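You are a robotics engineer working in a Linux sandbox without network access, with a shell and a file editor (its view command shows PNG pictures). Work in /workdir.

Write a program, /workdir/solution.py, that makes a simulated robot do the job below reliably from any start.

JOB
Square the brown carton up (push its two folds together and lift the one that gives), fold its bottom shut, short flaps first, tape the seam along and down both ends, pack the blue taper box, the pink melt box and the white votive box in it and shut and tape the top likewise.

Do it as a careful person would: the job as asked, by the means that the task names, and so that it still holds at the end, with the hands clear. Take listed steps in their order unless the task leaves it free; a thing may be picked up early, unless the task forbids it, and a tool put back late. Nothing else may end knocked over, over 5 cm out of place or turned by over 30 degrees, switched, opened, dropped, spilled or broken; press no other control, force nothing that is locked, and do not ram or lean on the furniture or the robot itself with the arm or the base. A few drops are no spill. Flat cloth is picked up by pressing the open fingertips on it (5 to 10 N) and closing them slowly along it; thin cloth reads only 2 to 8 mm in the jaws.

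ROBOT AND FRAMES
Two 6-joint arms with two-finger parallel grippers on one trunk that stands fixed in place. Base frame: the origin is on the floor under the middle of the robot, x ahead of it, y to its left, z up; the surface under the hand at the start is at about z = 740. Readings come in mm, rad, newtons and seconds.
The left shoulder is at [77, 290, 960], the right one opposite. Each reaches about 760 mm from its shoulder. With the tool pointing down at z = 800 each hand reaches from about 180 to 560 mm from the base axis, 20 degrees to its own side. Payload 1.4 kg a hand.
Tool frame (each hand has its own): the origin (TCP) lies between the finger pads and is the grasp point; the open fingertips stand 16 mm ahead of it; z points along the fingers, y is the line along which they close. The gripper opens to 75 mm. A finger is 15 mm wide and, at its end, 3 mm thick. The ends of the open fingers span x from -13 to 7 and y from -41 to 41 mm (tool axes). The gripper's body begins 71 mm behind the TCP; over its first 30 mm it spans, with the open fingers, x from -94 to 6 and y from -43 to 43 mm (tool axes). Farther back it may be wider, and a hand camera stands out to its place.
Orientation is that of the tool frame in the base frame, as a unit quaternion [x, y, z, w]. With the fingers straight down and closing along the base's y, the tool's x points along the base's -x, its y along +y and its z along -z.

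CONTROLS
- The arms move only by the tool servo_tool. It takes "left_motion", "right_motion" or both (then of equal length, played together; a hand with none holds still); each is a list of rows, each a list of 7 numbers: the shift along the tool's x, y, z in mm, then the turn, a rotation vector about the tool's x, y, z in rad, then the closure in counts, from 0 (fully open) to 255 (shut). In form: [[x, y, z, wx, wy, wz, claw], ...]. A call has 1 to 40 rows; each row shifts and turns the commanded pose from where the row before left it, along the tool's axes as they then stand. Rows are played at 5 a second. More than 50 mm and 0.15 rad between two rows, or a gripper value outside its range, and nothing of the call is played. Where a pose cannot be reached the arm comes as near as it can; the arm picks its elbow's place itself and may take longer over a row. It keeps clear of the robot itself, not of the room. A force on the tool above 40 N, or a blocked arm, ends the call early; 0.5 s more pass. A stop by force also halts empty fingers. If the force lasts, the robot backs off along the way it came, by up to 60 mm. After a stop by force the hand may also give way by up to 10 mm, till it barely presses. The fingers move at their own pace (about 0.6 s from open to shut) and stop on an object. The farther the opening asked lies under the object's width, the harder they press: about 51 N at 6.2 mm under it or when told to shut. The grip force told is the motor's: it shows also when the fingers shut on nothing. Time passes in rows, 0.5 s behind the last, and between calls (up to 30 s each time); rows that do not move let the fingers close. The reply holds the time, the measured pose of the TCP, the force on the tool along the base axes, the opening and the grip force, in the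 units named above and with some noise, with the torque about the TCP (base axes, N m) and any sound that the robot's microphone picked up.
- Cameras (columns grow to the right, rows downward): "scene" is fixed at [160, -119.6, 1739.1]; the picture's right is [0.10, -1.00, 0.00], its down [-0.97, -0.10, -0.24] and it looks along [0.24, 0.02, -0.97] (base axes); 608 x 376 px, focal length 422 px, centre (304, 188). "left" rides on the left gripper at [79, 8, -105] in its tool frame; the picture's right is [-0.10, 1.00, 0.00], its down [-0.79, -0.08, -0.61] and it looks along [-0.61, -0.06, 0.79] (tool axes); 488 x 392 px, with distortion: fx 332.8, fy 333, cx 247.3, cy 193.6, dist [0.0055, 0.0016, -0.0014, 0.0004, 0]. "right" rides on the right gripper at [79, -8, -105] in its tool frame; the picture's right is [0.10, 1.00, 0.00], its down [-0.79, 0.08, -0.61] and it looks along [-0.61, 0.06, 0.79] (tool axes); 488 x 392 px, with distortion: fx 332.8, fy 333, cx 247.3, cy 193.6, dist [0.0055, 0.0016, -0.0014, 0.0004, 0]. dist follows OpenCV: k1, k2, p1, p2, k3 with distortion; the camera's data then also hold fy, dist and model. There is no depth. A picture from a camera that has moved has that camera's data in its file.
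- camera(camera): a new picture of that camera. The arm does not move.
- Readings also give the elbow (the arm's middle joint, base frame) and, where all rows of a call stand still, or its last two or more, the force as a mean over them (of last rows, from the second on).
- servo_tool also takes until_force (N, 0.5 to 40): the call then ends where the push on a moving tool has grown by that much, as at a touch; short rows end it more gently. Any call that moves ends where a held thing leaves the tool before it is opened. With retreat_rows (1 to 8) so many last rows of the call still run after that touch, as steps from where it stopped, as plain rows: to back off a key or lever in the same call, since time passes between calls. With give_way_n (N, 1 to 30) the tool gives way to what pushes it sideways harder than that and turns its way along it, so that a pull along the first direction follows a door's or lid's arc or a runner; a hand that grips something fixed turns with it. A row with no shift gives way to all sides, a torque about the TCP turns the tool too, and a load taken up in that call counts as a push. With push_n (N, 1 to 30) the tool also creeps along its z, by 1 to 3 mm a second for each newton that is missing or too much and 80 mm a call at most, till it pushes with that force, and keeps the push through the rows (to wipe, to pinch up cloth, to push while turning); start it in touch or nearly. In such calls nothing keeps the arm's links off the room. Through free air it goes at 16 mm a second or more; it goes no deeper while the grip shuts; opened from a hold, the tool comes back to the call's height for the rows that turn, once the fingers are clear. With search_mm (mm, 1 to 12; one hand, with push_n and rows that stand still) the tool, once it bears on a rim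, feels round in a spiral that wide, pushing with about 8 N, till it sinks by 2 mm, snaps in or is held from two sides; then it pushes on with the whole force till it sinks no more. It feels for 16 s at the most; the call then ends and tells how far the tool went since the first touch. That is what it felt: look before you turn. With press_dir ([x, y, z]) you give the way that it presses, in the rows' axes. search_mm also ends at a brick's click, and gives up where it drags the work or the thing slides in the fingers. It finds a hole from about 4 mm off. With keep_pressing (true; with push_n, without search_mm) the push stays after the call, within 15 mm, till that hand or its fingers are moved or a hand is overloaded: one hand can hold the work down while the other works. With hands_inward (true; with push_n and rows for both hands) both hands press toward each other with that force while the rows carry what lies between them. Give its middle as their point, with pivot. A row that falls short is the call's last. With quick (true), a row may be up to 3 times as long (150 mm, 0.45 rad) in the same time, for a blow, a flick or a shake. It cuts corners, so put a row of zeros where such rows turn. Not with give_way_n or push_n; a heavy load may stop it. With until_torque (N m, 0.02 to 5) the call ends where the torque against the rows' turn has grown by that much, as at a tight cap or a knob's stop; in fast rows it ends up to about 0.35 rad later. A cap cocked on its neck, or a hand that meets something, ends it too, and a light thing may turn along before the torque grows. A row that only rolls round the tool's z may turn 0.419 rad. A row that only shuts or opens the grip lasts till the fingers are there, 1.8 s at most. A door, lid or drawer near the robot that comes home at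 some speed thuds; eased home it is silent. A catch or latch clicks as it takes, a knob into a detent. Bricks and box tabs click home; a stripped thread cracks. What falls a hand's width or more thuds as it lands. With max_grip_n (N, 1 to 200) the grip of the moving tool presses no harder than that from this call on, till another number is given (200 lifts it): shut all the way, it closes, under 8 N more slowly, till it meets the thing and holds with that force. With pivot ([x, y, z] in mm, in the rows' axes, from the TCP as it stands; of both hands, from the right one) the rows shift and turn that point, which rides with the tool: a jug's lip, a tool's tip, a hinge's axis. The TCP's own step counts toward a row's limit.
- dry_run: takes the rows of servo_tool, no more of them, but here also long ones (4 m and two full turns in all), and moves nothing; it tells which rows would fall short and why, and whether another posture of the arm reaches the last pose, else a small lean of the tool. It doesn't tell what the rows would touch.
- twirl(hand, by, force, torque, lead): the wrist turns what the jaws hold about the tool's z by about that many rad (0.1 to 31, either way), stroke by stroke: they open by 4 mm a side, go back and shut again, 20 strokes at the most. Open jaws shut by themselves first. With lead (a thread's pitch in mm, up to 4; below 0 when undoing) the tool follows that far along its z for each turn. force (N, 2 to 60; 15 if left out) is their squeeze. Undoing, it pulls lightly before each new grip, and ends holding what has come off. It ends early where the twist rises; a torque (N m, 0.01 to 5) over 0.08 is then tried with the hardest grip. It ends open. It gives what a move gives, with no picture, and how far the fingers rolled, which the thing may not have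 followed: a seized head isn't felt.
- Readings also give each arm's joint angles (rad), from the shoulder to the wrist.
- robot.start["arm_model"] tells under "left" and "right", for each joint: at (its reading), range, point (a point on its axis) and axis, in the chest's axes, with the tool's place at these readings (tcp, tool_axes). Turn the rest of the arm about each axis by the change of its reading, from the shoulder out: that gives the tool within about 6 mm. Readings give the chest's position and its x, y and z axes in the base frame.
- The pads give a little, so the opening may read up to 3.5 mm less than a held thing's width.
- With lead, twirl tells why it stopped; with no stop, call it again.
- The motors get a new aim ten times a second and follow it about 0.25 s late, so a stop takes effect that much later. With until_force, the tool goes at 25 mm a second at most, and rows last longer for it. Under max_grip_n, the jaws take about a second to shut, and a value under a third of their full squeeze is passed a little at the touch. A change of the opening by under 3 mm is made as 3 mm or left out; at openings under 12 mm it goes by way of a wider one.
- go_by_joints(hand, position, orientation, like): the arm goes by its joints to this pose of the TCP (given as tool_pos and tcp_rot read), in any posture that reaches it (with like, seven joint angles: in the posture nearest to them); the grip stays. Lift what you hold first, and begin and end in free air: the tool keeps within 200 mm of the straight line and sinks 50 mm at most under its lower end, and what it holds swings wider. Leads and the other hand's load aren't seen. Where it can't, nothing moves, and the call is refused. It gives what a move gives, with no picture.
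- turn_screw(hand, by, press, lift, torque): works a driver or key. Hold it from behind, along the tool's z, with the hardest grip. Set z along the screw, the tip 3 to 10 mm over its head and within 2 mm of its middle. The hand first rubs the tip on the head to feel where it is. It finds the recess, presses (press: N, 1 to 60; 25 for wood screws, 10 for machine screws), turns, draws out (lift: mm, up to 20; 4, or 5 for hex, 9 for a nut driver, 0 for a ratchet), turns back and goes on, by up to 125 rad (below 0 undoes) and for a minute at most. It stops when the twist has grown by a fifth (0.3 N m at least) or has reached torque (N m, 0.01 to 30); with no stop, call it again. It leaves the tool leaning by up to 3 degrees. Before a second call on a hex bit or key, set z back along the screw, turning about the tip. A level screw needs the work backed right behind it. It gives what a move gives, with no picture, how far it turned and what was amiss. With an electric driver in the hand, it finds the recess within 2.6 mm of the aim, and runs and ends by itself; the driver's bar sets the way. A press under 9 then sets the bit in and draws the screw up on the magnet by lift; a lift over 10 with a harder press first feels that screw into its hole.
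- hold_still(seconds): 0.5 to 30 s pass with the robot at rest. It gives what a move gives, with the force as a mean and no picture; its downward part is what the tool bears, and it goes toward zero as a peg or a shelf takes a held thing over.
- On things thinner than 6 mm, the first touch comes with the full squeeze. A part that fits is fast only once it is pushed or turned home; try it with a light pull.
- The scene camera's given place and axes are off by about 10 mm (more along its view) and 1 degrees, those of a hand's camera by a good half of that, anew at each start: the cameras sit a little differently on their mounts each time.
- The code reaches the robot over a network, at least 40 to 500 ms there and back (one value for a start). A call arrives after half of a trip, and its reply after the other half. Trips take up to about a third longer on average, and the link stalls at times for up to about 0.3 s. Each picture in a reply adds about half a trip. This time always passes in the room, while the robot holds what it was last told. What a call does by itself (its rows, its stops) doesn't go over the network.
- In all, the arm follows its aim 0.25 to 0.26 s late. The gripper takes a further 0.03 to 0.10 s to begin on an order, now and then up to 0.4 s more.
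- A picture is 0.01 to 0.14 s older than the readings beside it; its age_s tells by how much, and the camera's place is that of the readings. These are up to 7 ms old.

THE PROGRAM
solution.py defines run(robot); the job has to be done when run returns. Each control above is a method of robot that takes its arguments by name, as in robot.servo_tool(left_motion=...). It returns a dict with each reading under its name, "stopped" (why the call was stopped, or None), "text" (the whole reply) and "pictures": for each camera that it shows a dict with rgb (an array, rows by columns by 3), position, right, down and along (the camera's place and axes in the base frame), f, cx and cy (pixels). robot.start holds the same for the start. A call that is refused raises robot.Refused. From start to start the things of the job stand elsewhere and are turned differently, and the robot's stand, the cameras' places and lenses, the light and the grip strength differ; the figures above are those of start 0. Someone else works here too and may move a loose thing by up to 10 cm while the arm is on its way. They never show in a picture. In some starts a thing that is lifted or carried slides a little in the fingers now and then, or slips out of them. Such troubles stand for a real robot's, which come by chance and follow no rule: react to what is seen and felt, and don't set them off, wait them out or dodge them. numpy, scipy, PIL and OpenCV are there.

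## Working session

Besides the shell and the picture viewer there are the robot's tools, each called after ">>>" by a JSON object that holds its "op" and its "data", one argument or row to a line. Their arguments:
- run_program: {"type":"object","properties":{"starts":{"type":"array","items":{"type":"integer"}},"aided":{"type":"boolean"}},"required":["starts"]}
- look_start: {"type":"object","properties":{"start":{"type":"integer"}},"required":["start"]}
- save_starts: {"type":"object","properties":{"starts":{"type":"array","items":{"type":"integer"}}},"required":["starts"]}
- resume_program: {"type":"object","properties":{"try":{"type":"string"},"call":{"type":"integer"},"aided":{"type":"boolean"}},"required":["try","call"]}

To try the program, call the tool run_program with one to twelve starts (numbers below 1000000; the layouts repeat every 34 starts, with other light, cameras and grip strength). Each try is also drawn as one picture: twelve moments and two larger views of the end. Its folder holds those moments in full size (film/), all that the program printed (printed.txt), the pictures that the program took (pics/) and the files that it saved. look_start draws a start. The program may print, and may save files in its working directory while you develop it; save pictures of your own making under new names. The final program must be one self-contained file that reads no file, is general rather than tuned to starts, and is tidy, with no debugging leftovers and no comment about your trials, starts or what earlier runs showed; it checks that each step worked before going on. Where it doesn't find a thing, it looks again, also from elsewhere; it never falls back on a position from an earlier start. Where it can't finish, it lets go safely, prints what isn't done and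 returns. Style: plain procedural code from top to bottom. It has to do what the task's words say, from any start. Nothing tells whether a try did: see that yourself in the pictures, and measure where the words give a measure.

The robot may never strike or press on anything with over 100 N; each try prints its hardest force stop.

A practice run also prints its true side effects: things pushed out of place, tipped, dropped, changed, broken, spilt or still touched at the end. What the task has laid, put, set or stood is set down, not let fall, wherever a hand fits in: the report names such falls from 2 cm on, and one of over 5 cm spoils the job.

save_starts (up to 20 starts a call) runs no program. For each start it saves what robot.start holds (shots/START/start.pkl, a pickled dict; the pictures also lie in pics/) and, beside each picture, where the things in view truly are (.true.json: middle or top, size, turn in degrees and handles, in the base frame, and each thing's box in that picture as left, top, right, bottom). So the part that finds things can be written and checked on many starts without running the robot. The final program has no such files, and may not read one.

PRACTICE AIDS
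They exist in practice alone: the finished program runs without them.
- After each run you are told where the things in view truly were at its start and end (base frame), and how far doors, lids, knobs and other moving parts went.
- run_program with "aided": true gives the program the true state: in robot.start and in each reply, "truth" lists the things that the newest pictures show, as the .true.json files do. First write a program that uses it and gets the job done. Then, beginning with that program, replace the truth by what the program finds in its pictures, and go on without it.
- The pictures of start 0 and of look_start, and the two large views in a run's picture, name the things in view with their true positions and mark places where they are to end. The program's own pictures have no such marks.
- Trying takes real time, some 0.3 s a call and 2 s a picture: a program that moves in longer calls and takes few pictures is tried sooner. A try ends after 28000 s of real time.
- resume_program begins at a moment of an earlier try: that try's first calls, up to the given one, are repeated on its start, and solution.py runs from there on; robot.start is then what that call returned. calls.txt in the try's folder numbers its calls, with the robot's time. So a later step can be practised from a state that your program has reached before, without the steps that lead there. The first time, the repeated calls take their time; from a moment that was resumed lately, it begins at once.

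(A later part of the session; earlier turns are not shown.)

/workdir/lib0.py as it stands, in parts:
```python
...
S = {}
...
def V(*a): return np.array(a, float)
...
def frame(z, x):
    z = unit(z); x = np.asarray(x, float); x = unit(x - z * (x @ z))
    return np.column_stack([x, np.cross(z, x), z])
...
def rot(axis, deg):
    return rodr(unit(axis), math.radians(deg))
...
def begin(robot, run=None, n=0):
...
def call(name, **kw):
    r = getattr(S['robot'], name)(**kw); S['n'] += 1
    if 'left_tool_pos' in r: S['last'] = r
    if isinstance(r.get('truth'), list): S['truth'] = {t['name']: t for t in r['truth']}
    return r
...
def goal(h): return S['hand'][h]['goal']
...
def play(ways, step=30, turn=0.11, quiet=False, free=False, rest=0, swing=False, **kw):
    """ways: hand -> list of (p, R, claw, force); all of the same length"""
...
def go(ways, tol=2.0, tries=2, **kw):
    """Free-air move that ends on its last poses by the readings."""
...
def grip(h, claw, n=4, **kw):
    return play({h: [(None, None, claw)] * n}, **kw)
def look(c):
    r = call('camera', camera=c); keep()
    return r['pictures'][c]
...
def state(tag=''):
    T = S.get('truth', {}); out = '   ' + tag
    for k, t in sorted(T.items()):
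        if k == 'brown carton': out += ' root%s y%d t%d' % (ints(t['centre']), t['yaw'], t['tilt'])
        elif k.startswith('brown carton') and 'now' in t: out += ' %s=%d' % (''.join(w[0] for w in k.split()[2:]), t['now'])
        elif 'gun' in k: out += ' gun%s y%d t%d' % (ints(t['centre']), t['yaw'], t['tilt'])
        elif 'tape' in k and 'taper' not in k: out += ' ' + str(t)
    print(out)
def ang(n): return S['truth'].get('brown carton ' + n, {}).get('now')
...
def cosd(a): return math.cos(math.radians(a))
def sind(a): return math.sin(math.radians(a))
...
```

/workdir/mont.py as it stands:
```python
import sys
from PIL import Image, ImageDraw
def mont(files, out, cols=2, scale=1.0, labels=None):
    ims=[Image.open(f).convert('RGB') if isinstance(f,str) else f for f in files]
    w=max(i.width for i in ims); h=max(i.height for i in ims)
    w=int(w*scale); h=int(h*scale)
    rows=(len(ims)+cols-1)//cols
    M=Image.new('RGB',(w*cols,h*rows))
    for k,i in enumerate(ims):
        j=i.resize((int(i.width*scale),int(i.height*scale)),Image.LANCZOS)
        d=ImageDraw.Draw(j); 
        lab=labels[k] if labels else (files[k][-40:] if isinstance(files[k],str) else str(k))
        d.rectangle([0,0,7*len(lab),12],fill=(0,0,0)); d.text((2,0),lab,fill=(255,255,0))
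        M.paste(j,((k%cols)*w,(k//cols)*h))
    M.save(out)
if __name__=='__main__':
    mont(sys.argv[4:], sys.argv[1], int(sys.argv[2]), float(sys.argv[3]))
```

```bash
cd /workdir; cat lib0.py; echo -----------; cat body.py; cat mk.sh
```

```text
import math, time, json, pickle, os
import numpy as np
import cv2
from scipy.spatial.transform import Rotation as Rot
np.set_printoptions(precision=1, suppress=True, linewidth=160)
S = {}
LOG = []
HANDS = ('left', 'right')
JOINTS = [0, 1, 3, 4, 5, 6]
X, Y, Z = np.eye(3)
def V(*a): return np.array(a, float)
def unit(v):
    v = np.asarray(v, float); return v / np.linalg.norm(v)
def frame(z, x):
    z = unit(z); x = np.asarray(x, float); x = unit(x - z * (x @ z))
    return np.column_stack([x, np.cross(z, x), z])
def rodr(a, t):
    K = np.array([[0, -a[2], a[1]], [a[2], 0, -a[0]], [-a[1], a[0], 0]])
    return np.eye(3) + math.sin(t) * K + (1 - math.cos(t)) * K @ K
def rot(axis, deg):
    return rodr(unit(axis), math.radians(deg))
def rotvec(R): return Rot.from_matrix(R).as_rotvec()
DOWN = frame([0, 0, -1], [-1, 0, 0])
def fk(h, q):
    m = S['arm'][h]
    R = np.eye(3); t = np.zeros(3); pts = []; axs = []
    for i in range(6):
        pts.append(R @ m['pt'][i] + t); axs.append(R @ m['ax'][i])
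        Ri = rodr(m['ax'][i], q[i] - m['at'][i]); t = t + R @ (m['pt'][i] - Ri @ m['pt'][i]); R = R @ Ri
    return R @ m['p'] + t, R @ m['R'], np.array(pts), np.array(axs)
def ik(h, p, R, q0, it=40):
    m = S['arm'][h]
    q = np.array(q0, float)
    for k in range(it):
        pp, RR, pts, axs = fk(h, q)
        e = np.r_[p - pp, 200 * rotvec(R @ RR.T)]
        if np.linalg.norm(e) < 0.1: break
        Jm = np.vstack([np.cross(axs, pp - pts).T, 200 * axs.T])
        dq = np.linalg.solve(Jm.T @ Jm + 30 * np.eye(6), Jm.T @ e)
        dq *= min(1, 0.4 / np.abs(dq).max())
        q = np.clip(q + dq, m['rng'][:, 0] + 0.02, m['rng'][:, 1] - 0.02)
    return q, np.linalg.norm(e)
def solve(h, p, R, q0):
    for seed in (q0, S['arm'][h]['at']):
        q, e = ik(h, p, R, seed, 80)
        if e < 2: return q
    print('UNREACHABLE end', h, p, R[:, 2] * 100, 'e %.0f' % e, np.degrees(q)); raise RuntimeError('unreachable')
def joints(h): return np.array(S['last'][h + '_joint angles'])[JOINTS]
def pose(h):
    r = S['last']
    return np.array(r[h + '_tool_pos'], float), Rot.from_quat(r[h + '_tcp_rot']).as_matrix()
LAG = np.radians([0.4, 1.0, 1.05, 1.3, 1.0, 0.85])
STIFF = np.array([80, 80, 80, 10, 10, 10.0])
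def begin(robot, run=None, n=0):
    S['robot'] = robot; S['last'] = robot.start
    S['arm'] = {}; S['n'] = n; S['states'] = {}
    if run:
        old = pickle.load(open('/workdir/runs/%s/states.pkl' % run, 'rb'))
        S['arm'] = old['arm']; S['states'] = {k: v for k, v in old['states'].items() if k <= n}
        S['hand'], S['mem'] = pickle.loads(S['states'][max(S['states'])])
        if 'left_tool_pos' not in S['last']: call('hold_still', seconds=0.5)
        return
    d = robot.start
    c = np.array(d['chest position']); S['hand'] = {}; S['mem'] = {}
    for h in HANDS:
        m = d['arm_model'][h]
        S['arm'][h] = dict(at=np.array(m['at'])[JOINTS], rng=np.array(m['range'])[JOINTS], pt=np.array(m['point'])[JOINTS] + c,
                           ax=np.array([unit(a) for a in np.array(m['axis'])[JOINTS]]), p=np.array(m['tcp']) + c, R=np.array(m['tool_axes']).T)
        S['hand'][h] = dict(side=np.zeros(6), claw=0, load=None)
        resync(h)
def keep():
    S['mem']['last'] = {k: v for k, v in S['last'].items() if k not in ('pictures', 'arm_model')}; S['mem']['truth'] = S.get('truth')
    S['states'][S['n']] = pickle.dumps((S['hand'], S['mem']))
    pickle.dump(dict(states=S['states'], arm=S['arm']), open('states.pkl', 'wb')); pickle.dump(LOG, open('log.pkl', 'wb'))
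def call(name, **kw):
    r = getattr(S['robot'], name)(**kw); S['n'] += 1
    if 'left_tool_pos' in r: S['last'] = r
    if isinstance(r.get('truth'), list): S['truth'] = {t['name']: t for t in r['truth']}
    return r
def notes(r):
    return ' | '.join(l for l in r['text'].split('\n') if not (l.startswith(('left_', 'right_', 'time_s', 'chest', 'left joints', 'right joints', 'truth'))))
def between(a, b, t):
    return a[0] + (b[0] - a[0]) * t, a[1] @ Rot.from_rotvec(rotvec(a[1].T @ b[1]) * t).as_matrix()
def order(h, q, side, force=None):
    """The pose to command so that the soft joints come to q (and the tool pushes with force)."""
    load = S['hand'][h]['load']
    p, R, pts, axs = fk(h, q)
    tau = np.zeros(6)
    if load is not None: tau += np.cross(axs, p + R @ load[1] - pts) @ Z * load[0] / 1000
    if force is not None: tau += np.cross(axs, p + R @ force[1] - pts) @ force[0] / 1000
    rng = S['arm'][h]['rng']
    return fk(h, np.clip(q + LAG * side + tau / STIFF, rng[:, 0] + 0.005, rng[:, 1] - 0.005))[:2]
def resync(h):
    H = S['hand'][h]
    H['q'] = joints(h); H['goal'] = fk(h, H['q'])[:2]; H['aim'] = order(h, H['q'], H['side'])
def goal(h): return S['hand'][h]['goal']
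def spans(a, b, step, turn):
    return max(1, int(math.ceil(max(np.linalg.norm(a[0] - b[0]) / step, np.linalg.norm(rotvec(a[1].T @ b[1])) / turn) - 1e-6)))
def play(ways, step=30, turn=0.11, quiet=False, free=False, rest=0, swing=False, **kw):
    """ways: hand -> list of (p, R, claw, force); all of the same length"""
    hs = list(ways); seq = {}
    for h in hs:
        H = S['hand'][h]
        if free: resync(h)
        seq[h] = [dict(goal=H['goal'], aim=H['aim'], q=H['q'], side=H['side'], claw=H['claw'])]
    for i in range(len(ways[hs[0]])):
        to = {}
        for h in hs:
            p, R, c, f = (list(ways[h][i]) + [None] * 3)[:4]
            a = seq[h][-1]
            to[h] = (a['goal'][0] if p is None else np.asarray(p, float), a['goal'][1] if R is None else R, a['claw'] if c is None else c, f)
        m = max(spans(seq[h][-1]['goal'], to[h], step, turn) for h in hs)
        frm = {h: seq[h][-1]['goal'] for h in hs}
        if swing:
            qa = {h: seq[h][-1]['q'] for h in hs}; qb = {h: solve(h, *to[h][:2], qa[h]) for h in hs}
            m = max(m, *(int(np.abs(qb[h] - qa[h]).max() / (1.3 * turn)) for h in hs))
        for k in range(m):
            nxt = {}
            for h in hs:
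                a = seq[h][-1]
                g = fk(h, qa[h] + (qb[h] - qa[h]) * (k + 1) / m)[:2] if swing else between(frm[h], to[h], (k + 1) / m)
                q, e = ik(h, *g, a['q'])
                if e > 2:
                    print('UNREACHABLE', h, 'way', i, 'row', k, 'of', m, g[0], g[1][:, 2] * 100, 'e %.0f' % e, np.degrees(q)); raise RuntimeError('unreachable')
                side = np.clip(a['side'] + (q - a['q']) / 0.003, -1, 1)
                nxt[h] = dict(goal=g, q=q, side=side, claw=to[h][2], aim=order(h, q, side, to[h][3]))
            parts = max(spans(seq[h][-1]['aim'], nxt[h]['aim'], 48, 0.145) for h in hs)
            for h in hs:
                a = seq[h][-1]
                seq[h] += [dict(nxt[h], aim=between(a['aim'], nxt[h]['aim'], (j + 1) / parts)) for j in range(parts)]
    for h in hs: seq[h] += [seq[h][-1]] * rest
    total = len(seq[hs[0]]) - 1
    for i in range(0, total, 40):
        args = {}
        for h in hs:
            part = seq[h][i:i + 41]
            args[h + '_motion'] = [[*(a['aim'][1].T @ (b['aim'][0] - a['aim'][0])).tolist(), *rotvec(a['aim'][1].T @ b['aim'][1]).tolist(), b['claw']] for a, b in zip(part, part[1:])]
        r = call('servo_tool', **args, **kw)
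        short = 'out of reach' in r['text']
        for h in hs:
            S['hand'][h].update(seq[h][min(i + 40, total)])
            if r['stopped'] or short or 'push_n' in kw or 'give_way_n' in kw: resync(h)
            if 'is now the measured' in r['text']: S['hand'][h]['aim'] = pose(h); S['hand'][h]['side'] = np.zeros(6)
            LOG.append(dict(h=h, qd=seq[h][min(i + 40, total)]['q'], side=S['hand'][h]['side'], q=joints(h), F=r[h + '_ft_force'], M=r[h + '_moment'], stopped=r['stopped'], n=S['n']))
        keep()
        if r['stopped'] or short: break
    if not quiet or notes(r):
        out = '#%d' % S['n']
        for h in hs:
            q, Q = pose(h); p, R = seq[h][-1]['goal']
            out += ' %s %s e%s r%s F%s w%.0f' % (h[0].upper(), ints(p), ints(q - p), ints(np.degrees(rotvec(Q @ R.T))), ints(r[h + '_ft_force']), r[h + '_gripper_width'])
        print(out, notes(r))
    if short: raise RuntimeError('short')
    return r
def ints(v): return '(' + ','.join('%d' % round(a) for a in v) + ')'
def move(h, p=None, R=None, claw=None, **kw):
    return play({h: [(p, R, claw)]}, **kw)
def go(ways, tol=2.0, tries=2, **kw):
    """Free-air move that ends on its last poses by the readings."""
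    r = play(ways, free=True, rest=1, quiet=True, **kw)
    ends = {h: goal(h) for h in ways}
    for k in range(tries):
        off = {h: [ends[h]] for h in ways if np.linalg.norm(pose(h)[0] - ends[h][0]) > tol or np.linalg.norm(rotvec(pose(h)[1].T @ ends[h][1])) > tol / 100}
        if not off or notes(r): break
        r = play(off, free=True, rest=1, quiet=True)
    return r
TIP = V(-3, 0, 16)
def push(p, R, f=None, claw=None):
    return (*tip(p, R), claw, None if f is None else (np.asarray(f, float), TIP))
def tip(p, R):
    """Tool pose that puts the fingertips at p."""
    return np.asarray(p, float) - R @ V(-3, 0, 16), R
def grip(h, claw, n=4, **kw):
    return play({h: [(None, None, claw)] * n}, **kw)
def look(c):
    r = call('camera', camera=c); keep()
    return r['pictures'][c]
def aim(h, target, direction, dist, xdir):
    """Tool pose whose camera sees target from dist along direction in the free upper half of its picture."""
    s = 1 if h == 'left' else -1
    R = frame(direction, xdir) @ frame([-0.40, -0.04 * s, 0.92], [1, 0, 0]).T
    return np.asarray(target, float) - unit(direction) * dist - R @ V(79, 8 * s, -105), R
def tell(*names):
    for n in names:
        for k, t in (S['truth'] or {}).items():
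            if n in k: print('   T', k.replace('brown carton', 'bc'), {a: b for a, b in t.items() if a in ('centre', 'top', 'yaw', 'tilt', 'now', 'handles', 'axis')})
def state(tag=''):
    T = S.get('truth', {}); out = '   ' + tag
    for k, t in sorted(T.items()):
        if k == 'brown carton': out += ' root%s y%d t%d' % (ints(t['centre']), t['yaw'], t['tilt'])
        elif k.startswith('brown carton') and 'now' in t: out += ' %s=%d' % (''.join(w[0] for w in k.split()[2:]), t['now'])
        elif 'gun' in k: out += ' gun%s y%d t%d' % (ints(t['centre']), t['yaw'], t['tilt'])
        elif 'tape' in k and 'taper' not in k: out += ' ' + str(t)
    print(out)
def ang(n): return S['truth'].get('brown carton ' + n, {}).get('now')
def dry(ways):
    args = {}
    for h, way in ways.items():
        a = S['hand'][h]['aim']; rows = []
        for b in way:
            rows.append([*(a[1].T @ (b[0] - a[0])).tolist(), *rotvec(a[1].T @ b[1]).tolist(), S['hand'][h]['claw']]); a = b
        args[h + '_motion'] = rows
    r = S['robot'].dry_run(**args); S['n'] += 1
    return r['text']
def tipat(h):
    p, R = pose(h); return p + R @ TIP
def settle(h, p, R, tol=1.0, tries=5, log=False):
    """Creeps onto a pose by the readings, from one side for each joint."""
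    H = S['hand'][h]
    for k in range(tries):
        now = pose(h); err = np.linalg.norm(now[0] + now[1] @ TIP - p - R @ TIP)
        if log: print('      settle', (now[0] + now[1] @ TIP - p - R @ TIP), np.degrees(rotvec(now[1] @ R.T)))
        if err < tol: break
        q0 = joints(h); q, e = ik(h, p, R, q0)
        q = q + q0 - ik(h, *now, q0)[0]
        d = q - q0
        d[np.abs(d) < np.radians([0.08, 0.08, 0.08, 0.15, 0.15, 0.4])] = 0
        side = np.where(d == 0, H['side'], H['side'] + 0.7 * (np.sign(d) - H['side']))
        a = order(h, q0, H['side']); b = order(h, q0 + 0.9 * d, side)
        rows = []
        for j in range(2):
            u, w = between(a, b, j / 2), between(a, b, (j + 1) / 2)
            rows.append([*(u[1].T @ (w[0] - u[0])).tolist(), *rotvec(u[1].T @ w[1]).tolist(), H['claw']])
        call('servo_tool', **{h + '_motion': rows + [[0] * 6 + [H['claw']]]})
        moved = (joints(h) - q0) * np.sign(d) > np.maximum(0.25 * np.abs(d), np.radians(0.06))
        H['side'] = np.where(moved, np.sign(d), np.clip(side + 0.9 * d / LAG, -1, 1))
        resync(h)
    keep()
def cosd(a): return math.cos(math.radians(a))
def sind(a): return math.sin(math.radians(a))
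def side_pose(h, c, e, psi, out=0, f=0, g=30, claw=0, cam=1):
    m = -e if h == 'left' else e
    a = np.cross(Z, e); rho = Z * cosd(psi) - a * sind(psi)
    R = frame(-m * cosd(g) - rho * sind(g), cam * rho)
    return push(c + m * (108.5 + out), R, -m * f, claw)
def both(*rows):
    return {h: [side_pose(h, *r) for r in rows] for h in HANDS}
def lying():
    t = S['truth']['brown carton']; e = rot(Z, t['yaw']) @ X; a = np.cross(Z, e); phi = ang('left wall') or ang('right wall') or 180 - ang('back wall')
    return V(*t['centre']) + Z * (3.5 + 150 * sind(phi)) + e * 150 * cosd(phi) - a * 50.5, e
def standing():
    t = S['truth']['brown carton']; e = rot(Z, t['yaw']) @ X; n = np.cross(Z, e); phi = ang('left wall') or ang('right wall') or 180 - ang('back wall')
    return V(*t['centre']) + n * (1.75 + 75 * sind(phi)) + e * 75 * cosd(phi), e, n
def lean(h, p, tilt, x, az=None):
    """Fingers leaning away from the shoulder, tool x as near x as it goes."""
    d = unit((p - S['arm'][h]['pt'][0]) * [1, 1, 0]) if az is None else az
    return frame(d * sind(tilt) - Z * cosd(tilt), x)
from scipy.optimize import least_squares
def nearest(h, p, R, point=TIP, w=(1, 1, 0.5), margin=8):
    """The orientation nearest to R in which the arm brings a point of the tool to p; w weighs the turns about the tool's axes."""
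    m = S['arm'][h]; lo, hi = m['rng'][:, 0] + np.radians(margin + V(0, 0, 10, 0, 0, 0)), m['rng'][:, 1] - math.radians(margin)
    W = 40 * np.diag(w) @ R.T
    def miss(q):
        pp, RR = fk(h, q)[:2]
        return np.r_[pp + RR @ point - p, W @ rotvec(RR @ R.T)]
    def slope(q):
        pp, RR, pts, axs = fk(h, q)
        return np.vstack([np.cross(axs, pp + RR @ point - pts).T, W @ axs.T])
    q = m['at'].copy(); q[5] = 0; d = p - m['pt'][0]; now = fk(h, q)
    q[0] += math.atan2(d[1], d[0]) - math.atan2(*(now[0] - m['pt'][0])[1::-1])
    fit = least_squares(miss, np.clip(q, lo, hi), slope, bounds=(lo, hi), xtol=1e-3, ftol=1e-4, max_nfev=60)
    return fk(h, fit.x)[1]
-----------
def run(robot):
    begin(robot, '023_start18', 38)
    e = rot(Z, 130) @ X; n = np.cross(Z, e); c = V(455, -74, 866)
    def at(h, b, r=62, claw=20, up=0):
        m = e if h == 'left' else -e
        p = c + m * 105 + Z * (47 + up) + (Z * cosd(b) - m * sind(b)) * r + (m * cosd(b) + Z * sind(b)) * 9
        tilt = np.interp(b, [0, 90, 135], [35, 35, 28])
        R = nearest(h, p, frame(-m * sind(tilt) - Z * cosd(tilt), m), w=(1, 0.5, 1), margin=5)
        return push(p, R, None, claw)
    go({'left': [at('left', -30, up=30)], 'right': [at('right', -30, up=40)]}, swing=True, tries=0)
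    go({h: [at(h, -18)] for h in HANDS}); look('scene'); state()
    for b in (0, 10, 20, 30, 42, 54, 66, 78, 90, 102, 114, 126, 135, 140):
        r = play({h: [at(h, b)] for h in HANDS}, step=8, rest=1, free=True)
        if b in (42, 90, 135): look('scene')
        state(str(b))
        if max(np.linalg.norm(r[h + '_ft_force']) for h in HANDS) > 24: break
    for b in (110, 90, 70):
        play({h: [at(h, b)] for h in HANDS}, step=15, rest=1, free=True); state(str(b))
    go({h: [at(h, 50, up=60)] for h in HANDS}, tries=0); look('scene'); state()
cat lib0.py body.py > solution.py && python mock.py "$@" | grep -E -A6 'MOCK|UNREACH|Error' | cut -c1-200 | tail -12
```

>>> {"op": "resume_program", "data": {
  "try": "runs/023_start18",
  "call": 38,
  "aided": true
}}

```text
start 18: the program crashed; ended at 131 s after 20 calls; force stops 0; side effects: carton front bottom is still touched; carton left bottom is still touched; picture: runs/024_start18/film.png
truly, at the start (base frame, mm): brown carton middle [428.0, -55.0, 742.0], turned -90.0 degrees; blue taper box middle [398.0, 200.0, 753.0], turned 2.0 degrees; brown carton inside top [383.0, -55.0, 818.0], turned -90.0 degrees; pink melt box middle [396.0, 118.0, 757.0], turned 5.0 degrees; white votive box middle [628.0, 174.0, 760.0], turned -110.0 degrees; purple wax rosette middle [398.0, 336.0, 766.0], turned 132.0 degrees; teal wax rosette middle [458.0, 336.0, 766.0], turned -154.0 degrees; brown carton front bottom flap middle [339.0, -55.0, 742.0], turned to 0.0 degrees (shut 90.0, open 0.0); brown carton left bottom flap middle [343.0, -25.0, 748.0], turned to 0.0 degrees (shut 90.0, open 0.0); pink wax bloom middle [398.0, 394.0, 766.0], turned 95.0 degrees; brown carton back bottom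 flap middle [339.0, -205.0, 751.0], turned to 0.0 degrees (shut 90.0, open 0.0); plant board middle [458.0, 365.0, 750.0], turned -90.0 degrees; tall wax cactus middle [518.0, 365.0, 782.0], turned -117.0 degrees; brown carton left wall middle [428.0, -25.0, 748.0], turned to 2.0 degrees (shut 90.0, open 0.0); brown carton back wall middle [428.0, -205.0, 751.0], turned to 178.0 degrees (shut 90.0, open 0.0); brown carton left top flap middle [513.0, -25.0, 748.0], turned to 0.0 degrees (shut 90.0, open 0.0)
truly, at the end (base frame, mm): brown carton middle [429.0, -22.0, 866.0], turned 159.0 degrees; blue taper box middle [398.0, 200.0, 753.0], turned 2.0 degrees; brown carton inside top [401.0, -93.0, 911.0], turned 159.0 degrees; pink melt box middle [393.0, 131.0, 757.0], turned 7.0 degrees; white votive box middle [628.0, 174.0, 760.0], turned -110.0 degrees; brown carton front bottom flap middle [429.0, -21.0, 955.0], turned to -2.0 degrees (shut 90.0, open 0.0); brown carton left bottom flap middle [460.0, -98.0, 951.0], turned to 6.4 degrees (shut 90.0, open 0.0); brown carton left wall middle [462.0, -101.0, 866.0], turned to 51.7 degrees (shut 90.0, open 0.0); brown carton left top flap middle [462.0, -102.0, 781.0], turned to 0.0 degrees (shut 90.0, open 0.0); brown carton back bottom flap middle [296.0, -106.0, 955.0], turned to -7.1 degrees (shut 90.0, open 0.0); brown carton right bottom flap middle [265.0, -23.0, 951.0], turned to 1.3 degrees (shut 90.0, open 0.0); brown carton back wall middle [298.0, -102.0, 867.0], turned to 128.3 degrees (shut 90.0, open 0.0); brown carton front top flap middle [429.0, -21.0, 778.0], turned to -1.9 degrees (shut 90.0, open 0.0); brown carton right wall middle [264.0, -22.0, 866.0], turned to 51.7 degrees (shut 90.0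, open 0.0); brown carton back top flap middle [298.0, -102.0, 778.0], turned to -0.6 degrees (shut 90.0, open 0.0); brown carton right top flap middle [264.0, -22.0, 782.0], turned to -0.0 degrees (shut 90.0, open 0.0)
truly, parts that move: brown carton front bottom flap turns from 90 (shut) to 0 (open) degrees: 0 at the start, -4.8 to 1.2 on the way, -2 at the end; brown carton left bottom flap turns from 90 (shut) to 0 (open) degrees: 0 at the start, 0 to 9.6 on the way, 6.4 at the end; brown carton back bottom flap turns from 90 (shut) to 0 (open) degrees: 0 at the start, -7.1 to 0 on the way, -7.1 at the end; brown carton left wall turns from 90 (shut) to 0 (open) degrees: 2 at the start, 2 to 83.3 on the way, 51.7 at the end; brown carton back wall turns from 90 (shut) to 0 (open) degrees: 178 at the start, 96.7 to 178 on the way, 128.3 at the end; brown carton left top flap turns from 90 (shut) to 0 (open) degrees: 0 at the start, 0 to 0 on the way, 0 at the end; brown carton right bottom flap turns from 90 (shut) to 0 (open) degrees: -0 at the start, -0 to 12.4 on the way, 1.3 at the end; brown carton back top flap turns from 90 (shut) to 0 (open) degrees: 0 at the start, -1.6 to 0.1 on the way, -0.6 at the end
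 fbf=-4 ftf=1 lbf=9 ltf=0 lw=47 rbf=12 rtf=0 rw=47
#50 L (409,-19,968) e(3,-1,-4) r(0,0,0) F(-5,5,-2) w69 R (496,-128,971) e(-16,9,-2) r(1,2,1) F(-2,-2,-1) w69 
   54 root(429,-11,866) y162 t90 bbf=-7 btf=0 bw=119 fbf=0 ftf=0 lbf=3 ltf=0 lw=60 rbf=1 rtf=0 rw=60
#51 L (414,-25,958) e(2,1,0) r(0,0,0) F(-4,6,0) w69 R (492,-122,960) e(2,1,2) r(0,-1,0) F(-9,-4,-2) w69 
   66 root(429,-12,866) y161 t90 bbf=-7 btf=0 bw=119 fbf=1 ftf=0 lbf=2 ltf=0 lw=60 rbf=1 rtf=0 rw=60
#52 L (418,-30,946) e(0,-1,2) r(0,0,0) F(1,0,4) w69 R (488,-118,948) e(0,0,-2) r(0,0,0) F(0,-1,2) w69 
   78 root(426,-15,866) y158 t90 bbf=-7 btf=0 bw=120 fbf=0 ftf=0 lbf=3 ltf=0 lw=59 rbf=1 rtf=0 rw=59
#53 L (420,-32,933) e(1,-1,9) r(0,-1,0) F(-2,2,7) w69 R (487,-115,935) e(0,-1,7) r(0,-1,0) F(2,-1,4) w69 
   90 root(426,-17,866) y158 t90 bbf=-7 btf=0 bw=122 fbf=0 ftf=0 lbf=3 ltf=0 lw=57 rbf=1 rtf=0 rw=57
#55 L (420,-33,921) e(2,-2,21) r(-2,-2,0) F(-4,4,12) w69 R (487,-115,922) e(-1,-2,6) r(0,0,0) F(-7,-4,2) w69 
   102 root(426,-19,866) y158 t90 bbf=-7 btf=0 bw=125 fbf=0 ftf=-1 lbf=3 ltf=0 lw=54 rbf=1 rtf=0 rw=54
#56 L (419,-31,908) e(6,-3,30) r(-2,-3,1) F(-10,10,18) w69 R (489,-116,909) e(3,1,13) r(1,-1,-1) F(-7,-6,7) w69 
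   114 root(429,-21,866) y159 t90 bbf=-7 btf=-1 bw=128 fbf=0 ftf=-1 lbf=4 ltf=0 lw=51 rbf=1 rtf=0 rw=51
#57 L (416,-28,896) e(7,-5,33) r(-2,-3,0) F(-8,8,33) w69 R (492,-120,897) e(3,5,20) r(3,-2,0) F(-1,-6,16) w68 
   126 root(428,-22,866) y159 t90 bbf=-7 btf=-1 bw=128 fbf=-1 ftf=-1 lbf=5 ltf=0 lw=51 rbf=1 rtf=0 rw=51
#58 L (420,-32,912) e(6,-1,29) r(-2,-3,0) F(-3,1,5) w69 R (488,-115,914) e(7,0,6) r(2,-1,0) F(-2,-1,2) w69 right hand out of reach, approached as far as the arm can: row 2 (row 2: the arm would meet the other arm; short by 4.0 mm and 0.017 rad) | stops so far: 1 | stopped in row 3 (left hand): the arm was blocked (hand on something outside); the commanded pose is now the measured one
Traceback (most recent call last):
  File "solution.py", line 280, in run
    play({h: [at(h, b)] for h in HANDS}, step=15, rest=1, free=True); state(str(b))
    ~~~~^^^^^^^^^^^^^^^^^^^^^^^^^^^^^^^^^^^^^^^^^^^^^^^^^^^^^^^^^^^^
  File "solution.py", line 153, in play
    if short: raise RuntimeError('short')
              ^^^^^^^^^^^^^^^^^^^^^^^^^^^
RuntimeError: short
```

View /workdir/runs/024_start18/film.png

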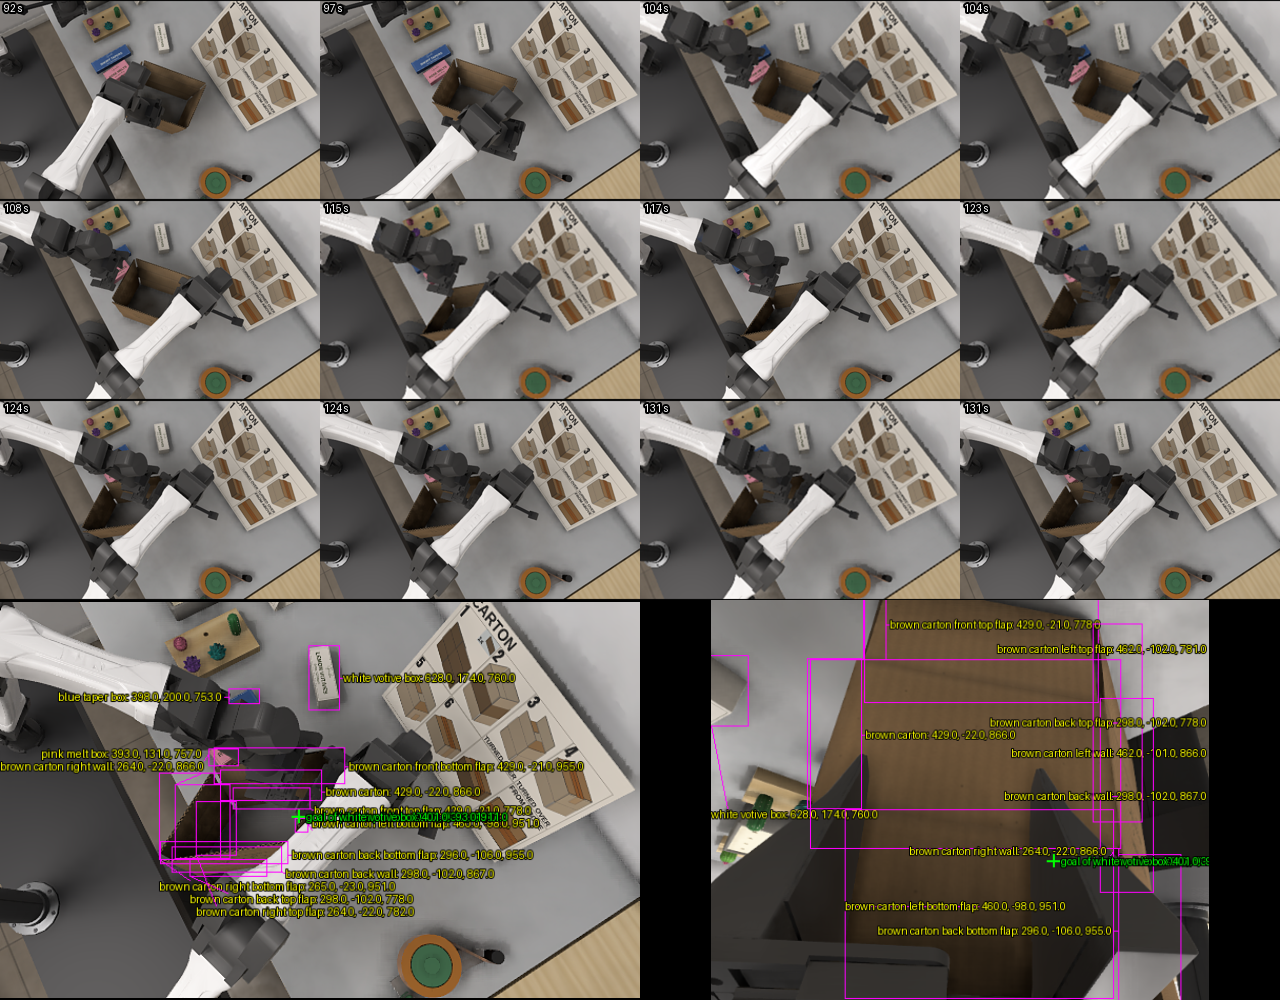

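```bash
cd /workdir; cat runs/024_start18/printed.txt | cut -c1-220 | head -30; ls runs/024_start18/film runs/024_start18/pics; cat show.py
```

```text
    root(520,-31,866) y130 t90 bbf=-5 btf=0 bw=96 fbf=1 ftf=1 lbf=1 ltf=0 lw=83 rbf=0 rtf=0 rw=83
#44 L (374,22,986) e(-2,3,-2) r(0,0,0) F(-4,4,-3) w69 R (529,-168,990) e(5,-3,-10) r(-1,0,0) F(9,1,3) w69 
   0 root(520,-32,866) y130 t90 bbf=-5 btf=0 bw=97 fbf=1 ftf=1 lbf=3 ltf=0 lw=82 rbf=2 rtf=0 rw=82
#45 L (381,14,987) e(-6,6,-3) r(1,1,0) F(-4,7,-3) w69 R (522,-160,990) e(2,-5,-3) r(-1,0,0) F(9,0,1) w69 
   10 root(520,-36,867) y130 t90 bbf=-5 btf=0 bw=98 fbf=1 ftf=1 lbf=7 ltf=0 lw=81 rbf=6 rtf=0 rw=81
#46 L (388,6,986) e(0,-1,3) r(0,0,0) F(-4,6,-2) w69 R (516,-152,989) e(-1,2,3) r(0,0,1) F(7,0,2) w69 
   20 root(485,-62,866) y154 t90 bbf=-5 btf=0 bw=125 fbf=-1 ftf=0 lbf=6 ltf=0 lw=54 rbf=5 rtf=0 rw=54
#47 L (395,-2,983) e(2,-3,3) r(0,0,0) F(-6,5,-3) w69 R (509,-144,986) e(2,-1,7) r(0,-1,0) F(10,0,5) w69 
   30 root(478,-69,866) y160 t90 bbf=-5 btf=0 bw=132 fbf=-2 ftf=0 lbf=6 ltf=0 lw=47 rbf=8 rtf=0 rw=47
#48 L (402,-11,976) e(-1,1,7) r(-1,-1,0) F(-6,6,1) w69 R (502,-135,979) e(6,-4,10) r(0,-2,-1) F(7,-1,9) w69 
   42 root(478,-69,866) y160 t90 bbf=-6 btf=0 bw=132 fbf=-4 ftf=1 lbf=9 ltf=0 lw=47 rbf=12 rtf=0 rw=47
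#50 L (409,-19,968) e(3,-1,-4) r(0,0,0) F(-5,5,-2) w69 R (496,-128,971) e(-16,9,-2) r(1,2,1) F(-2,-2,-1) w69 
   54 root(429,-11,866) y162 t90 bbf=-7 btf=0 bw=119 fbf=0 ftf=0 lbf=3 ltf=0 lw=60 rbf=1 rtf=0 rw=60
#51 L (414,-25,958) e(2,1,0) r(0,0,0) F(-4,6,0) w69 R (492,-122,960) e(2,1,2) r(0,-1,0) F(-9,-4,-2) w69 
   66 root(429,-12,866) y161 t90 bbf=-7 btf=0 bw=119 fbf=1 ftf=0 lbf=2 ltf=0 lw=60 rbf=1 rtf=0 rw=60
#52 L (418,-30,946) e(0,-1,2) r(0,0,0) F(1,0,4) w69 R (488,-118,948) e(0,0,-2) r(0,0,0) F(0,-1,2) w69 
   78 root(426,-15,866) y158 t90 bbf=-7 btf=0 bw=120 fbf=0 ftf=0 lbf=3 ltf=0 lw=59 rbf=1 rtf=0 rw=59
#53 L (420,-32,933) e(1,-1,9) r(0,-1,0) F(-2,2,7) w69 R (487,-115,935) e(0,-1,7) r(0,-1,0) F(2,-1,4) w69 
   90 root(426,-17,866) y158 t90 bbf=-7 btf=0 bw=122 fbf=0 ftf=0 lbf=3 ltf=0 lw=57 rbf=1 rtf=0 rw=57
#55 L (420,-33,921) e(2,-2,21) r(-2,-2,0) F(-4,4,12) w69 R (487,-115,922) e(-1,-2,6) r(0,0,0) F(-7,-4,2) w69 
   102 root(426,-19,866) y158 t90 bbf=-7 btf=0 bw=125 fbf=0 ftf=-1 lbf=3 ltf=0 lw=54 rbf=1 rtf=0 rw=54
#56 L (419,-31,908) e(6,-3,30) r(-2,-3,1) F(-10,10,18) w69 R (489,-116,909) e(3,1,13) r(1,-1,-1) F(-7,-6,7) w69 
   114 root(429,-21,866) y159 t90 bbf=-7 btf=-1 bw=128 fbf=0 ftf=-1 lbf=4 ltf=0 lw=51 rbf=1 rtf=0 rw=51
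#57 L (416,-28,896) e(7,-5,33) r(-2,-3,0) F(-8,8,33) w69 R (492,-120,897) e(3,5,20) r(3,-2,0) F(-1,-6,16) w68 
   126 root(428,-22,866) y159 t90 bbf=-7 btf=-1 bw=128 fbf=-1 ftf=-1 lbf=5 ltf=0 lw=51 rbf=1 rtf=0 rw=51
#58 L (420,-32,912) e(6,-1,29) r(-2,-3,0) F(-3,1,5) w69 R (488,-115,914) e(7,0,6) r(2,-1,0) F(-2,-1,2) w69 right hand out of reach, approached as far as the arm can: row 2 (row 2: the arm would meet the other arm; short 
Traceback (most recent call last):
runs/024_start18/film:
00_92s.png
01_97s.png
02_104s.png
03_104s.png
04_108s.png
05_115s.png
06_117s.png
07_123s.png
08_124s.png
09_124s.png
10_131s.png
11_131s.png

runs/024_start18/pics:
056_scene.json
056_scene.png
062_scene.json
062_scene.png
069_scene.json
069_scene.png
075_scene.json
075_scene.png
import sys,glob
from mont import mont
# show.py run first count [cols] [scale] [filter]
run=glob.glob('runs/%s*'%sys.argv[1])[0]
flt=sys.argv[6] if len(sys.argv)>6 else ''
fs=[f for f in sorted(glob.glob(run+'/pics/*.png')) if not f.split('/')[-1].startswith('000') and any(x in f for x in flt.split(','))]
a=int(sys.argv[2]);n=int(sys.argv[3]); fs=fs[a:][:n]
mont(fs,'view/m.png',int(sys.argv[4]) if len(sys.argv)>4 else 3,float(sys.argv[5]) if len(sys.argv)>5 else 1.0,[f.split('/')[-1] for f in fs])
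```

```bash
cd /workdir; python lay.py | cut -c1-200; cat mock.py
```

```text
 0 d    0    0 | C  378 -105  -90 | B  374  208    2 | P  308  113   13 | W  562   83  116 | G    -    -    -
 1 d    0  -50 | C  354 -190  -69 | B  305  115  -13 | P  280   -3    1 | W  475   58 -121 | G    -    -    -
 2 d  100  -50 | C    -    -    - | B  456  144  178 | P  389   23 -169 | W  641   47  -28 | G    -    -    -
 3 d   50    0 | C  453 -145  -78 | B  377  168 -171 | P  490   57   -9 | W  612   90  -90 | G    -    -    -
 4 d  150  100 | C  513  -79  -83 | B  479  277 -178 | P  455  144   -8 | W  728  294   58 | G    -    -    -
 5 d   50  100 | C  428  -58  -73 | B  564  310    2 | P  342  209 -169 | W  554  181  -54 | G    -    -    -
 6 d  100  -50 | C  478 -155  -90 | B  448  100    2 | P  423   15   -4 | W  631  120  120 | G    -    -    -
 7 d  100   50 | C  474  -61  -79 | B  721  151 -122 | P  411  109    7 | W  558  176  142 | G    -    -    -
 8 d  100  -50 | C    -    -    - | B  512   73 -124 | P  355   11 -169 | W  368  119   39 | G    -    -    -
 9 d  150  -50 | C    -    -    - | B  640  112  -19 | P  482  111    6 | W  683    4    2 | G    -    -    -
10 d  100   50 | C  435  -85  -91 | B  485  228    5 | P  465  116  114 | W  613  126 -169 | G    -    -    -
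11 d  100 -100 | C  429 -194  -86 | B  622   74 -148 | P  464  -10  149 | W  620  -39    1 | G    -    -    -
12 d  150 -100 | C  488 -231  -99 | B  521   78  -33 | P  436  -44   10 | W  702  -30   24 | G    -    -    -
13 d  150    0 | C  528 -105  -90 | B  458  185  155 | P  473   65   -4 | W  700  106  105 | G    -    -    -
14 d  100  -50 | C    -    -    - | B  469  122   18 | P  393   29  176 | W  672  132   61 | G    -    -    -
15 d    0    0 | C  422 -120 -102 | B  394  181    0 | P  386   63 -177 | W  553   79    2 | G    -    -    -
16 d  100    0 | C  498 -128  -99 | B  429  183    2 | P  395  108   -7 | W  601   84  150 | G    -    -    -
17 d   50    0 | C  428 -105  -90 | B  500  104 -110 | P  359  116 -158 | W  614  112  106 | G    -    -    -
18 d   50   50 | C  428  -55  -90 | B  398  200    2 | P  396  118    5 | W  628  174 -110 | G    -    -    -
19 d    0  -50 | C    -    -    - | B  348  100    2 | P  323   15   -4 | W  546   51   79 | G    -    -    -
20 d  150  -50 | C  491 -165  -63 | B  461  105   11 | P  436   -2  177 | W  672  -43  -72 | G    -    -    -
21 d   50    0 | C  458 -144 -119 | B  479  169   -7 | P  335   70  -18 | W  563   58  142 | G    -    -    -
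22 d  150  100 | C  461  -20  -94 | B  574  238    0 | P  508  168    2 | W  434  309    8 | G    -    -    -
23 d    0   50 | C  411 -144  -12 | B  391  189  -96 | P  538  227   14 | W  541   98  -38 | G  412 -443    6
24 d    0    0 | C  378 -105  -90 | B  348  150    2 | P  323   65   -4 | W  602   99   79 | G    -    -    -
25 d  150  100 | C  510  -60  -87 | B  471  296  -12 | P  403  177   87 | W  659  198  -13 | G    -    -    -
26 d   50    0 | C  375 -165   11 | B  380  178  -10 | P  374   54 -157 | W  514   77 -174 | G    -    -    -
27 d    0    0 | C  419 -142  -98 | B  575  157  -87 | P  394  100  163 | W  275  197   97 | G    -    -    -
28 d   50   50 | C  408  -63  -90 | B  382  196   -5 | P  396  113   -6 | W  555  207  157 | G    -    -    -
29 d  150  -50 | C    -    -    - | B  470  129  -20 | P  549   22    8 | W  740  101   15 | G    -    -    -
30 d   50  -50 | C    -    -    - | B  449  135  -15 | P  346   11 -172 | W  541   23  160 | G    -    -    -
31 d   50   50 | C  337  -21  -83 | B  388  248   -7 | P  490  130   -2 | W  623  120  107 | G    -    -    -
32 d  100  -50 | C    -    -    - | B  458  126  -12 | P  662  111  -25 | W  484    9  -19 | G    -    -    -
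33 d   50 -100 | C    -    -    - | B  374   78 -159 | P  342  -35   18 | W  543    4  152 | G    -    -    -
purple wax rosette 32 [348. 286. 766. 132.  38.  38.  39.] [348. 286. 766. 132.]
teal wax rosette 27 [ 408.  286.  766. -154.   40.   40.   39.] [ 408.  286.  766. -154.]
pink wax bloom 32 [348. 344. 766.  95.  34.  34.  39.] [348. 344. 766.  95.]
concrete candle trough 18 [428. 540. 763. -90. 250. 120.  46.] [428. 540. 763. -90.]
plant board 21 [408. 315. 750. -90. 112. 176.  20.] [408. 315. 750. -90.]
tall wax cactus 10 [ 468.  315.  782. -117.   24.   24.   71.] [ 468.  315.  782. -117.]
yellow wax bloom 10 [348. 736. 766. -53.  34.  34.  39.] [348. 736. 766. -53.]
wooden tube wick 4 [408. 736. 771. -90.   8.   8.  52.] [408. 736. 771. -90.]
green tape gun 1 [ 412. -493.  769.    6.  307.  125.   58.] [ 412. -493.  769.    6.]
"""mock.py START | RUN CALL : runs solution.py on a kinematic stand-in (no physics)."""
import sys,glob,pickle,os,runpy,numpy as np,kin,lay,traceback
from scipy.spatial.transform import Rotation as Rot
class Mock:
    class Refused(Exception): pass
    def __init__(s,start,run=None,n=0):
        s.M,s.start=kin.load(start); s.q={h:s.M[h]['at'].copy() for h in s.M}; s.truth=list(lay.things(start).values()); s.t=0; s.claw={h:0 for h in s.M}
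        s.pics=s.start['pictures']
        if run:
            st=pickle.load(open(run+'/states.pkl','rb'))['states']; H,mem=pickle.loads(st[max(k for k in st if k<=n)])
            s.q={h:H[h]['q'] for h in H}; s.cmd={h:H[h]['aim'] for h in H}
            s.off={h:kin.ik(s.M[h],*H[h]['aim'],H[h]['q'])[0]-H[h]['q'] for h in H}
            if mem.get('truth'): s.truth=list(mem['truth'].values())
            s.start=s.reply()
        else:
            s.cmd={h:kin.fk(s.M[h],s.q[h])[:2] for h in s.M}; s.start=dict(s.start,truth=s.truth)
    def reply(s):
        r=dict(time_s=s.t,stopped=None,text='',pictures={},truth=s.truth)
        for h in s.M:
            p,R=kin.fk(s.M[h],s.q[h])[:2]
            r.update({h+'_tool_pos':p.tolist(),h+'_tcp_rot':Rot.from_matrix(R).as_quat().tolist(),h+'_ft_force':[0,0,0],h+'_moment':[0,0,0],h+'_gripper_width':75-s.claw[h]/255*75,h+'_finger_force':0,h+'_joint angles':np.insert(s.q[h],2,0).tolist()})
        return r
    def servo_tool(s,**kw):
        LAG=np.radians([0.4,1.0,1.05,1.3,1.0,0.85])
        for h in s.M:
            rows=kw.get(h+'_motion') or []
            assert len(rows)<=40
            for r in rows:
                assert np.linalg.norm(r[:3])<=50 and np.linalg.norm(r[3:6])<=0.15 and 0<=r[6]<=255,r
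                p,R=s.cmd[h]; s.cmd[h]=(p+R@r[:3],R@Rot.from_rotvec(r[3:6]).as_matrix()); s.claw[h]=r[6]
                q,e=kin.ik(s.M[h],*s.cmd[h],s.q[h])
                if e>3: print('MOCK: out of reach',h,s.cmd[h][0],e)
                s.q[h]=np.clip(s.q[h],q-LAG,q+LAG)
        s.t+=0.8+0.2*max(len(kw.get(h+'_motion') or []) for h in s.M)
        return s.reply()
    def hold_still(s,seconds): s.t+=seconds; return s.reply()
    def camera(s,camera): return dict(pictures={camera:s.pics[camera]},text='',truth=s.truth)
if len(sys.argv)>2:
    run=glob.glob('/workdir/runs/%s*'%sys.argv[1])[0]; r=Mock(int(run.split('start')[1])%34,run,int(sys.argv[2]))
else: r=Mock(int(sys.argv[1]))
os.makedirs('/tmp/mock',exist_ok=True); os.chdir('/tmp/mock')
try: runpy.run_path('/workdir/solution.py')['run'](r); print('MOCK OK, time %.0f'%r.t)
except Exception: print(traceback.format_exc()[-400:])
```

```bash
cd /workdir; cat >> lib0.py <<'EOF'
def hinges():
    """name -> (middle of the upper hinge, inward normal) from the truth."""
    t = S['truth']['brown carton']; e = rot(Z, t['yaw']) @ X; phi = ang('left wall') or ang('right wall') or 180 - ang('back wall')
    n = rot(Z, phi) @ e; r = V(*t['centre']); m = np.cross(n, Z); k = np.cross(Z, e)
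    return dict(left=(r - e * 105 + n * 75 + Z * 47, m), right=(r + e * 105 + n * 75 + Z * 47, -m), front=(r + Z * 50.5, k), back=(r + n * 150 + k * 3.5 + Z * 50.5, -k))
def pinch_pose(h, hinge, m, b, r=60, s=0, skew=None):
    d = Z * cosd(b) + m * sind(b); t = np.cross(Z, m)
    if t @ (hinge - S['arm'][h]['pt'][0]) < 0: t = -t
    p = hinge + d * r + t * s
    return p, frame(-d * cosd(skew) + t * sind(skew), -t)
EOF
cat > body.py <<'EOF'
def run(robot):
    begin(robot, '023_start18', 38)
    h = 'right'
    for name in ('left', 'right'):
        hinge, m = hinges()[name]
        P = lambda b, r=60: pinch_pose(h, hinge, m, b, r, 15, 22)
        go({h: [(*P(0, 115), 100)]}, swing=True, tries=1)
        go({h: [P(0)]}, tries=1); grip(h, 255); state(name)
        for b in (15, 30, 40, 50, 58):
            r = play({h: [P(b - 4), P(b)]}, step=8, rest=2, free=True); state(str(b)); print('      M', np.round(r[h + '_moment'], 2), 'about', round(float(np.cross(Z, m) @ r[h + '_moment']), 2))
        look('scene'); call('hold_still', seconds=10); state('held')
        play({h: [P(40), P(28)]}, step=8, rest=1, free=True); state('back')
        grip(h, 150); state('open')
        go({h: [P(28, 125)]}, tries=0); go({h: [(goal(h)[0] + Z * 25, None)]}, tries=0); look('scene'); state('clear')
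EOF
sh mk.sh 023 38
```

```text
KeyError: 'truth'
```

```bash
cd /workdir; python - <<'EOF'
s=open('lib0.py').read()
s=s.replace("    S['arm'] = {}; S['n'] = n; S['states'] = {}\n","    S['arm'] = {}; S['n'] = n; S['states'] = {}\n    if isinstance(robot.start.get('truth'), list): S['truth'] = {t['name']: t for t in robot.start['truth']}\n")
open('lib0.py','w').write(s)
EOF
sh mk.sh 023 38
```

```text
UNREACHABLE end right [ 537.3 -144.4 1028. ] [ 31.3  20.6 -92.7] e 16 [ 17.4  58.    6.6  86.9  84.1 -14.8]
h]) for h in hs}
                                                    ~~~~~^^^^^^^^^^^^^^^^^^^^^^
  File "/workdir/solution.py", line 47, in solve
    print('UNREACHABLE end', h, p, R[:, 2] * 100, 'e %.0f' % e, np.degrees(q)); raise RuntimeError('unreachable')
                                                                                ^^^^^^^^^^^^^^^^^^^^^^^^^^^^^^^^^
RuntimeError: unreachable
```

```bash
cd /workdir; sed -i 's/b, r, 15, 22)/b, r, 15, 30)/; s/P(0, 115)/P(0, 112)/' body.py; sh mk.sh 023 38
```

```text
MOCK OK, time 62
```

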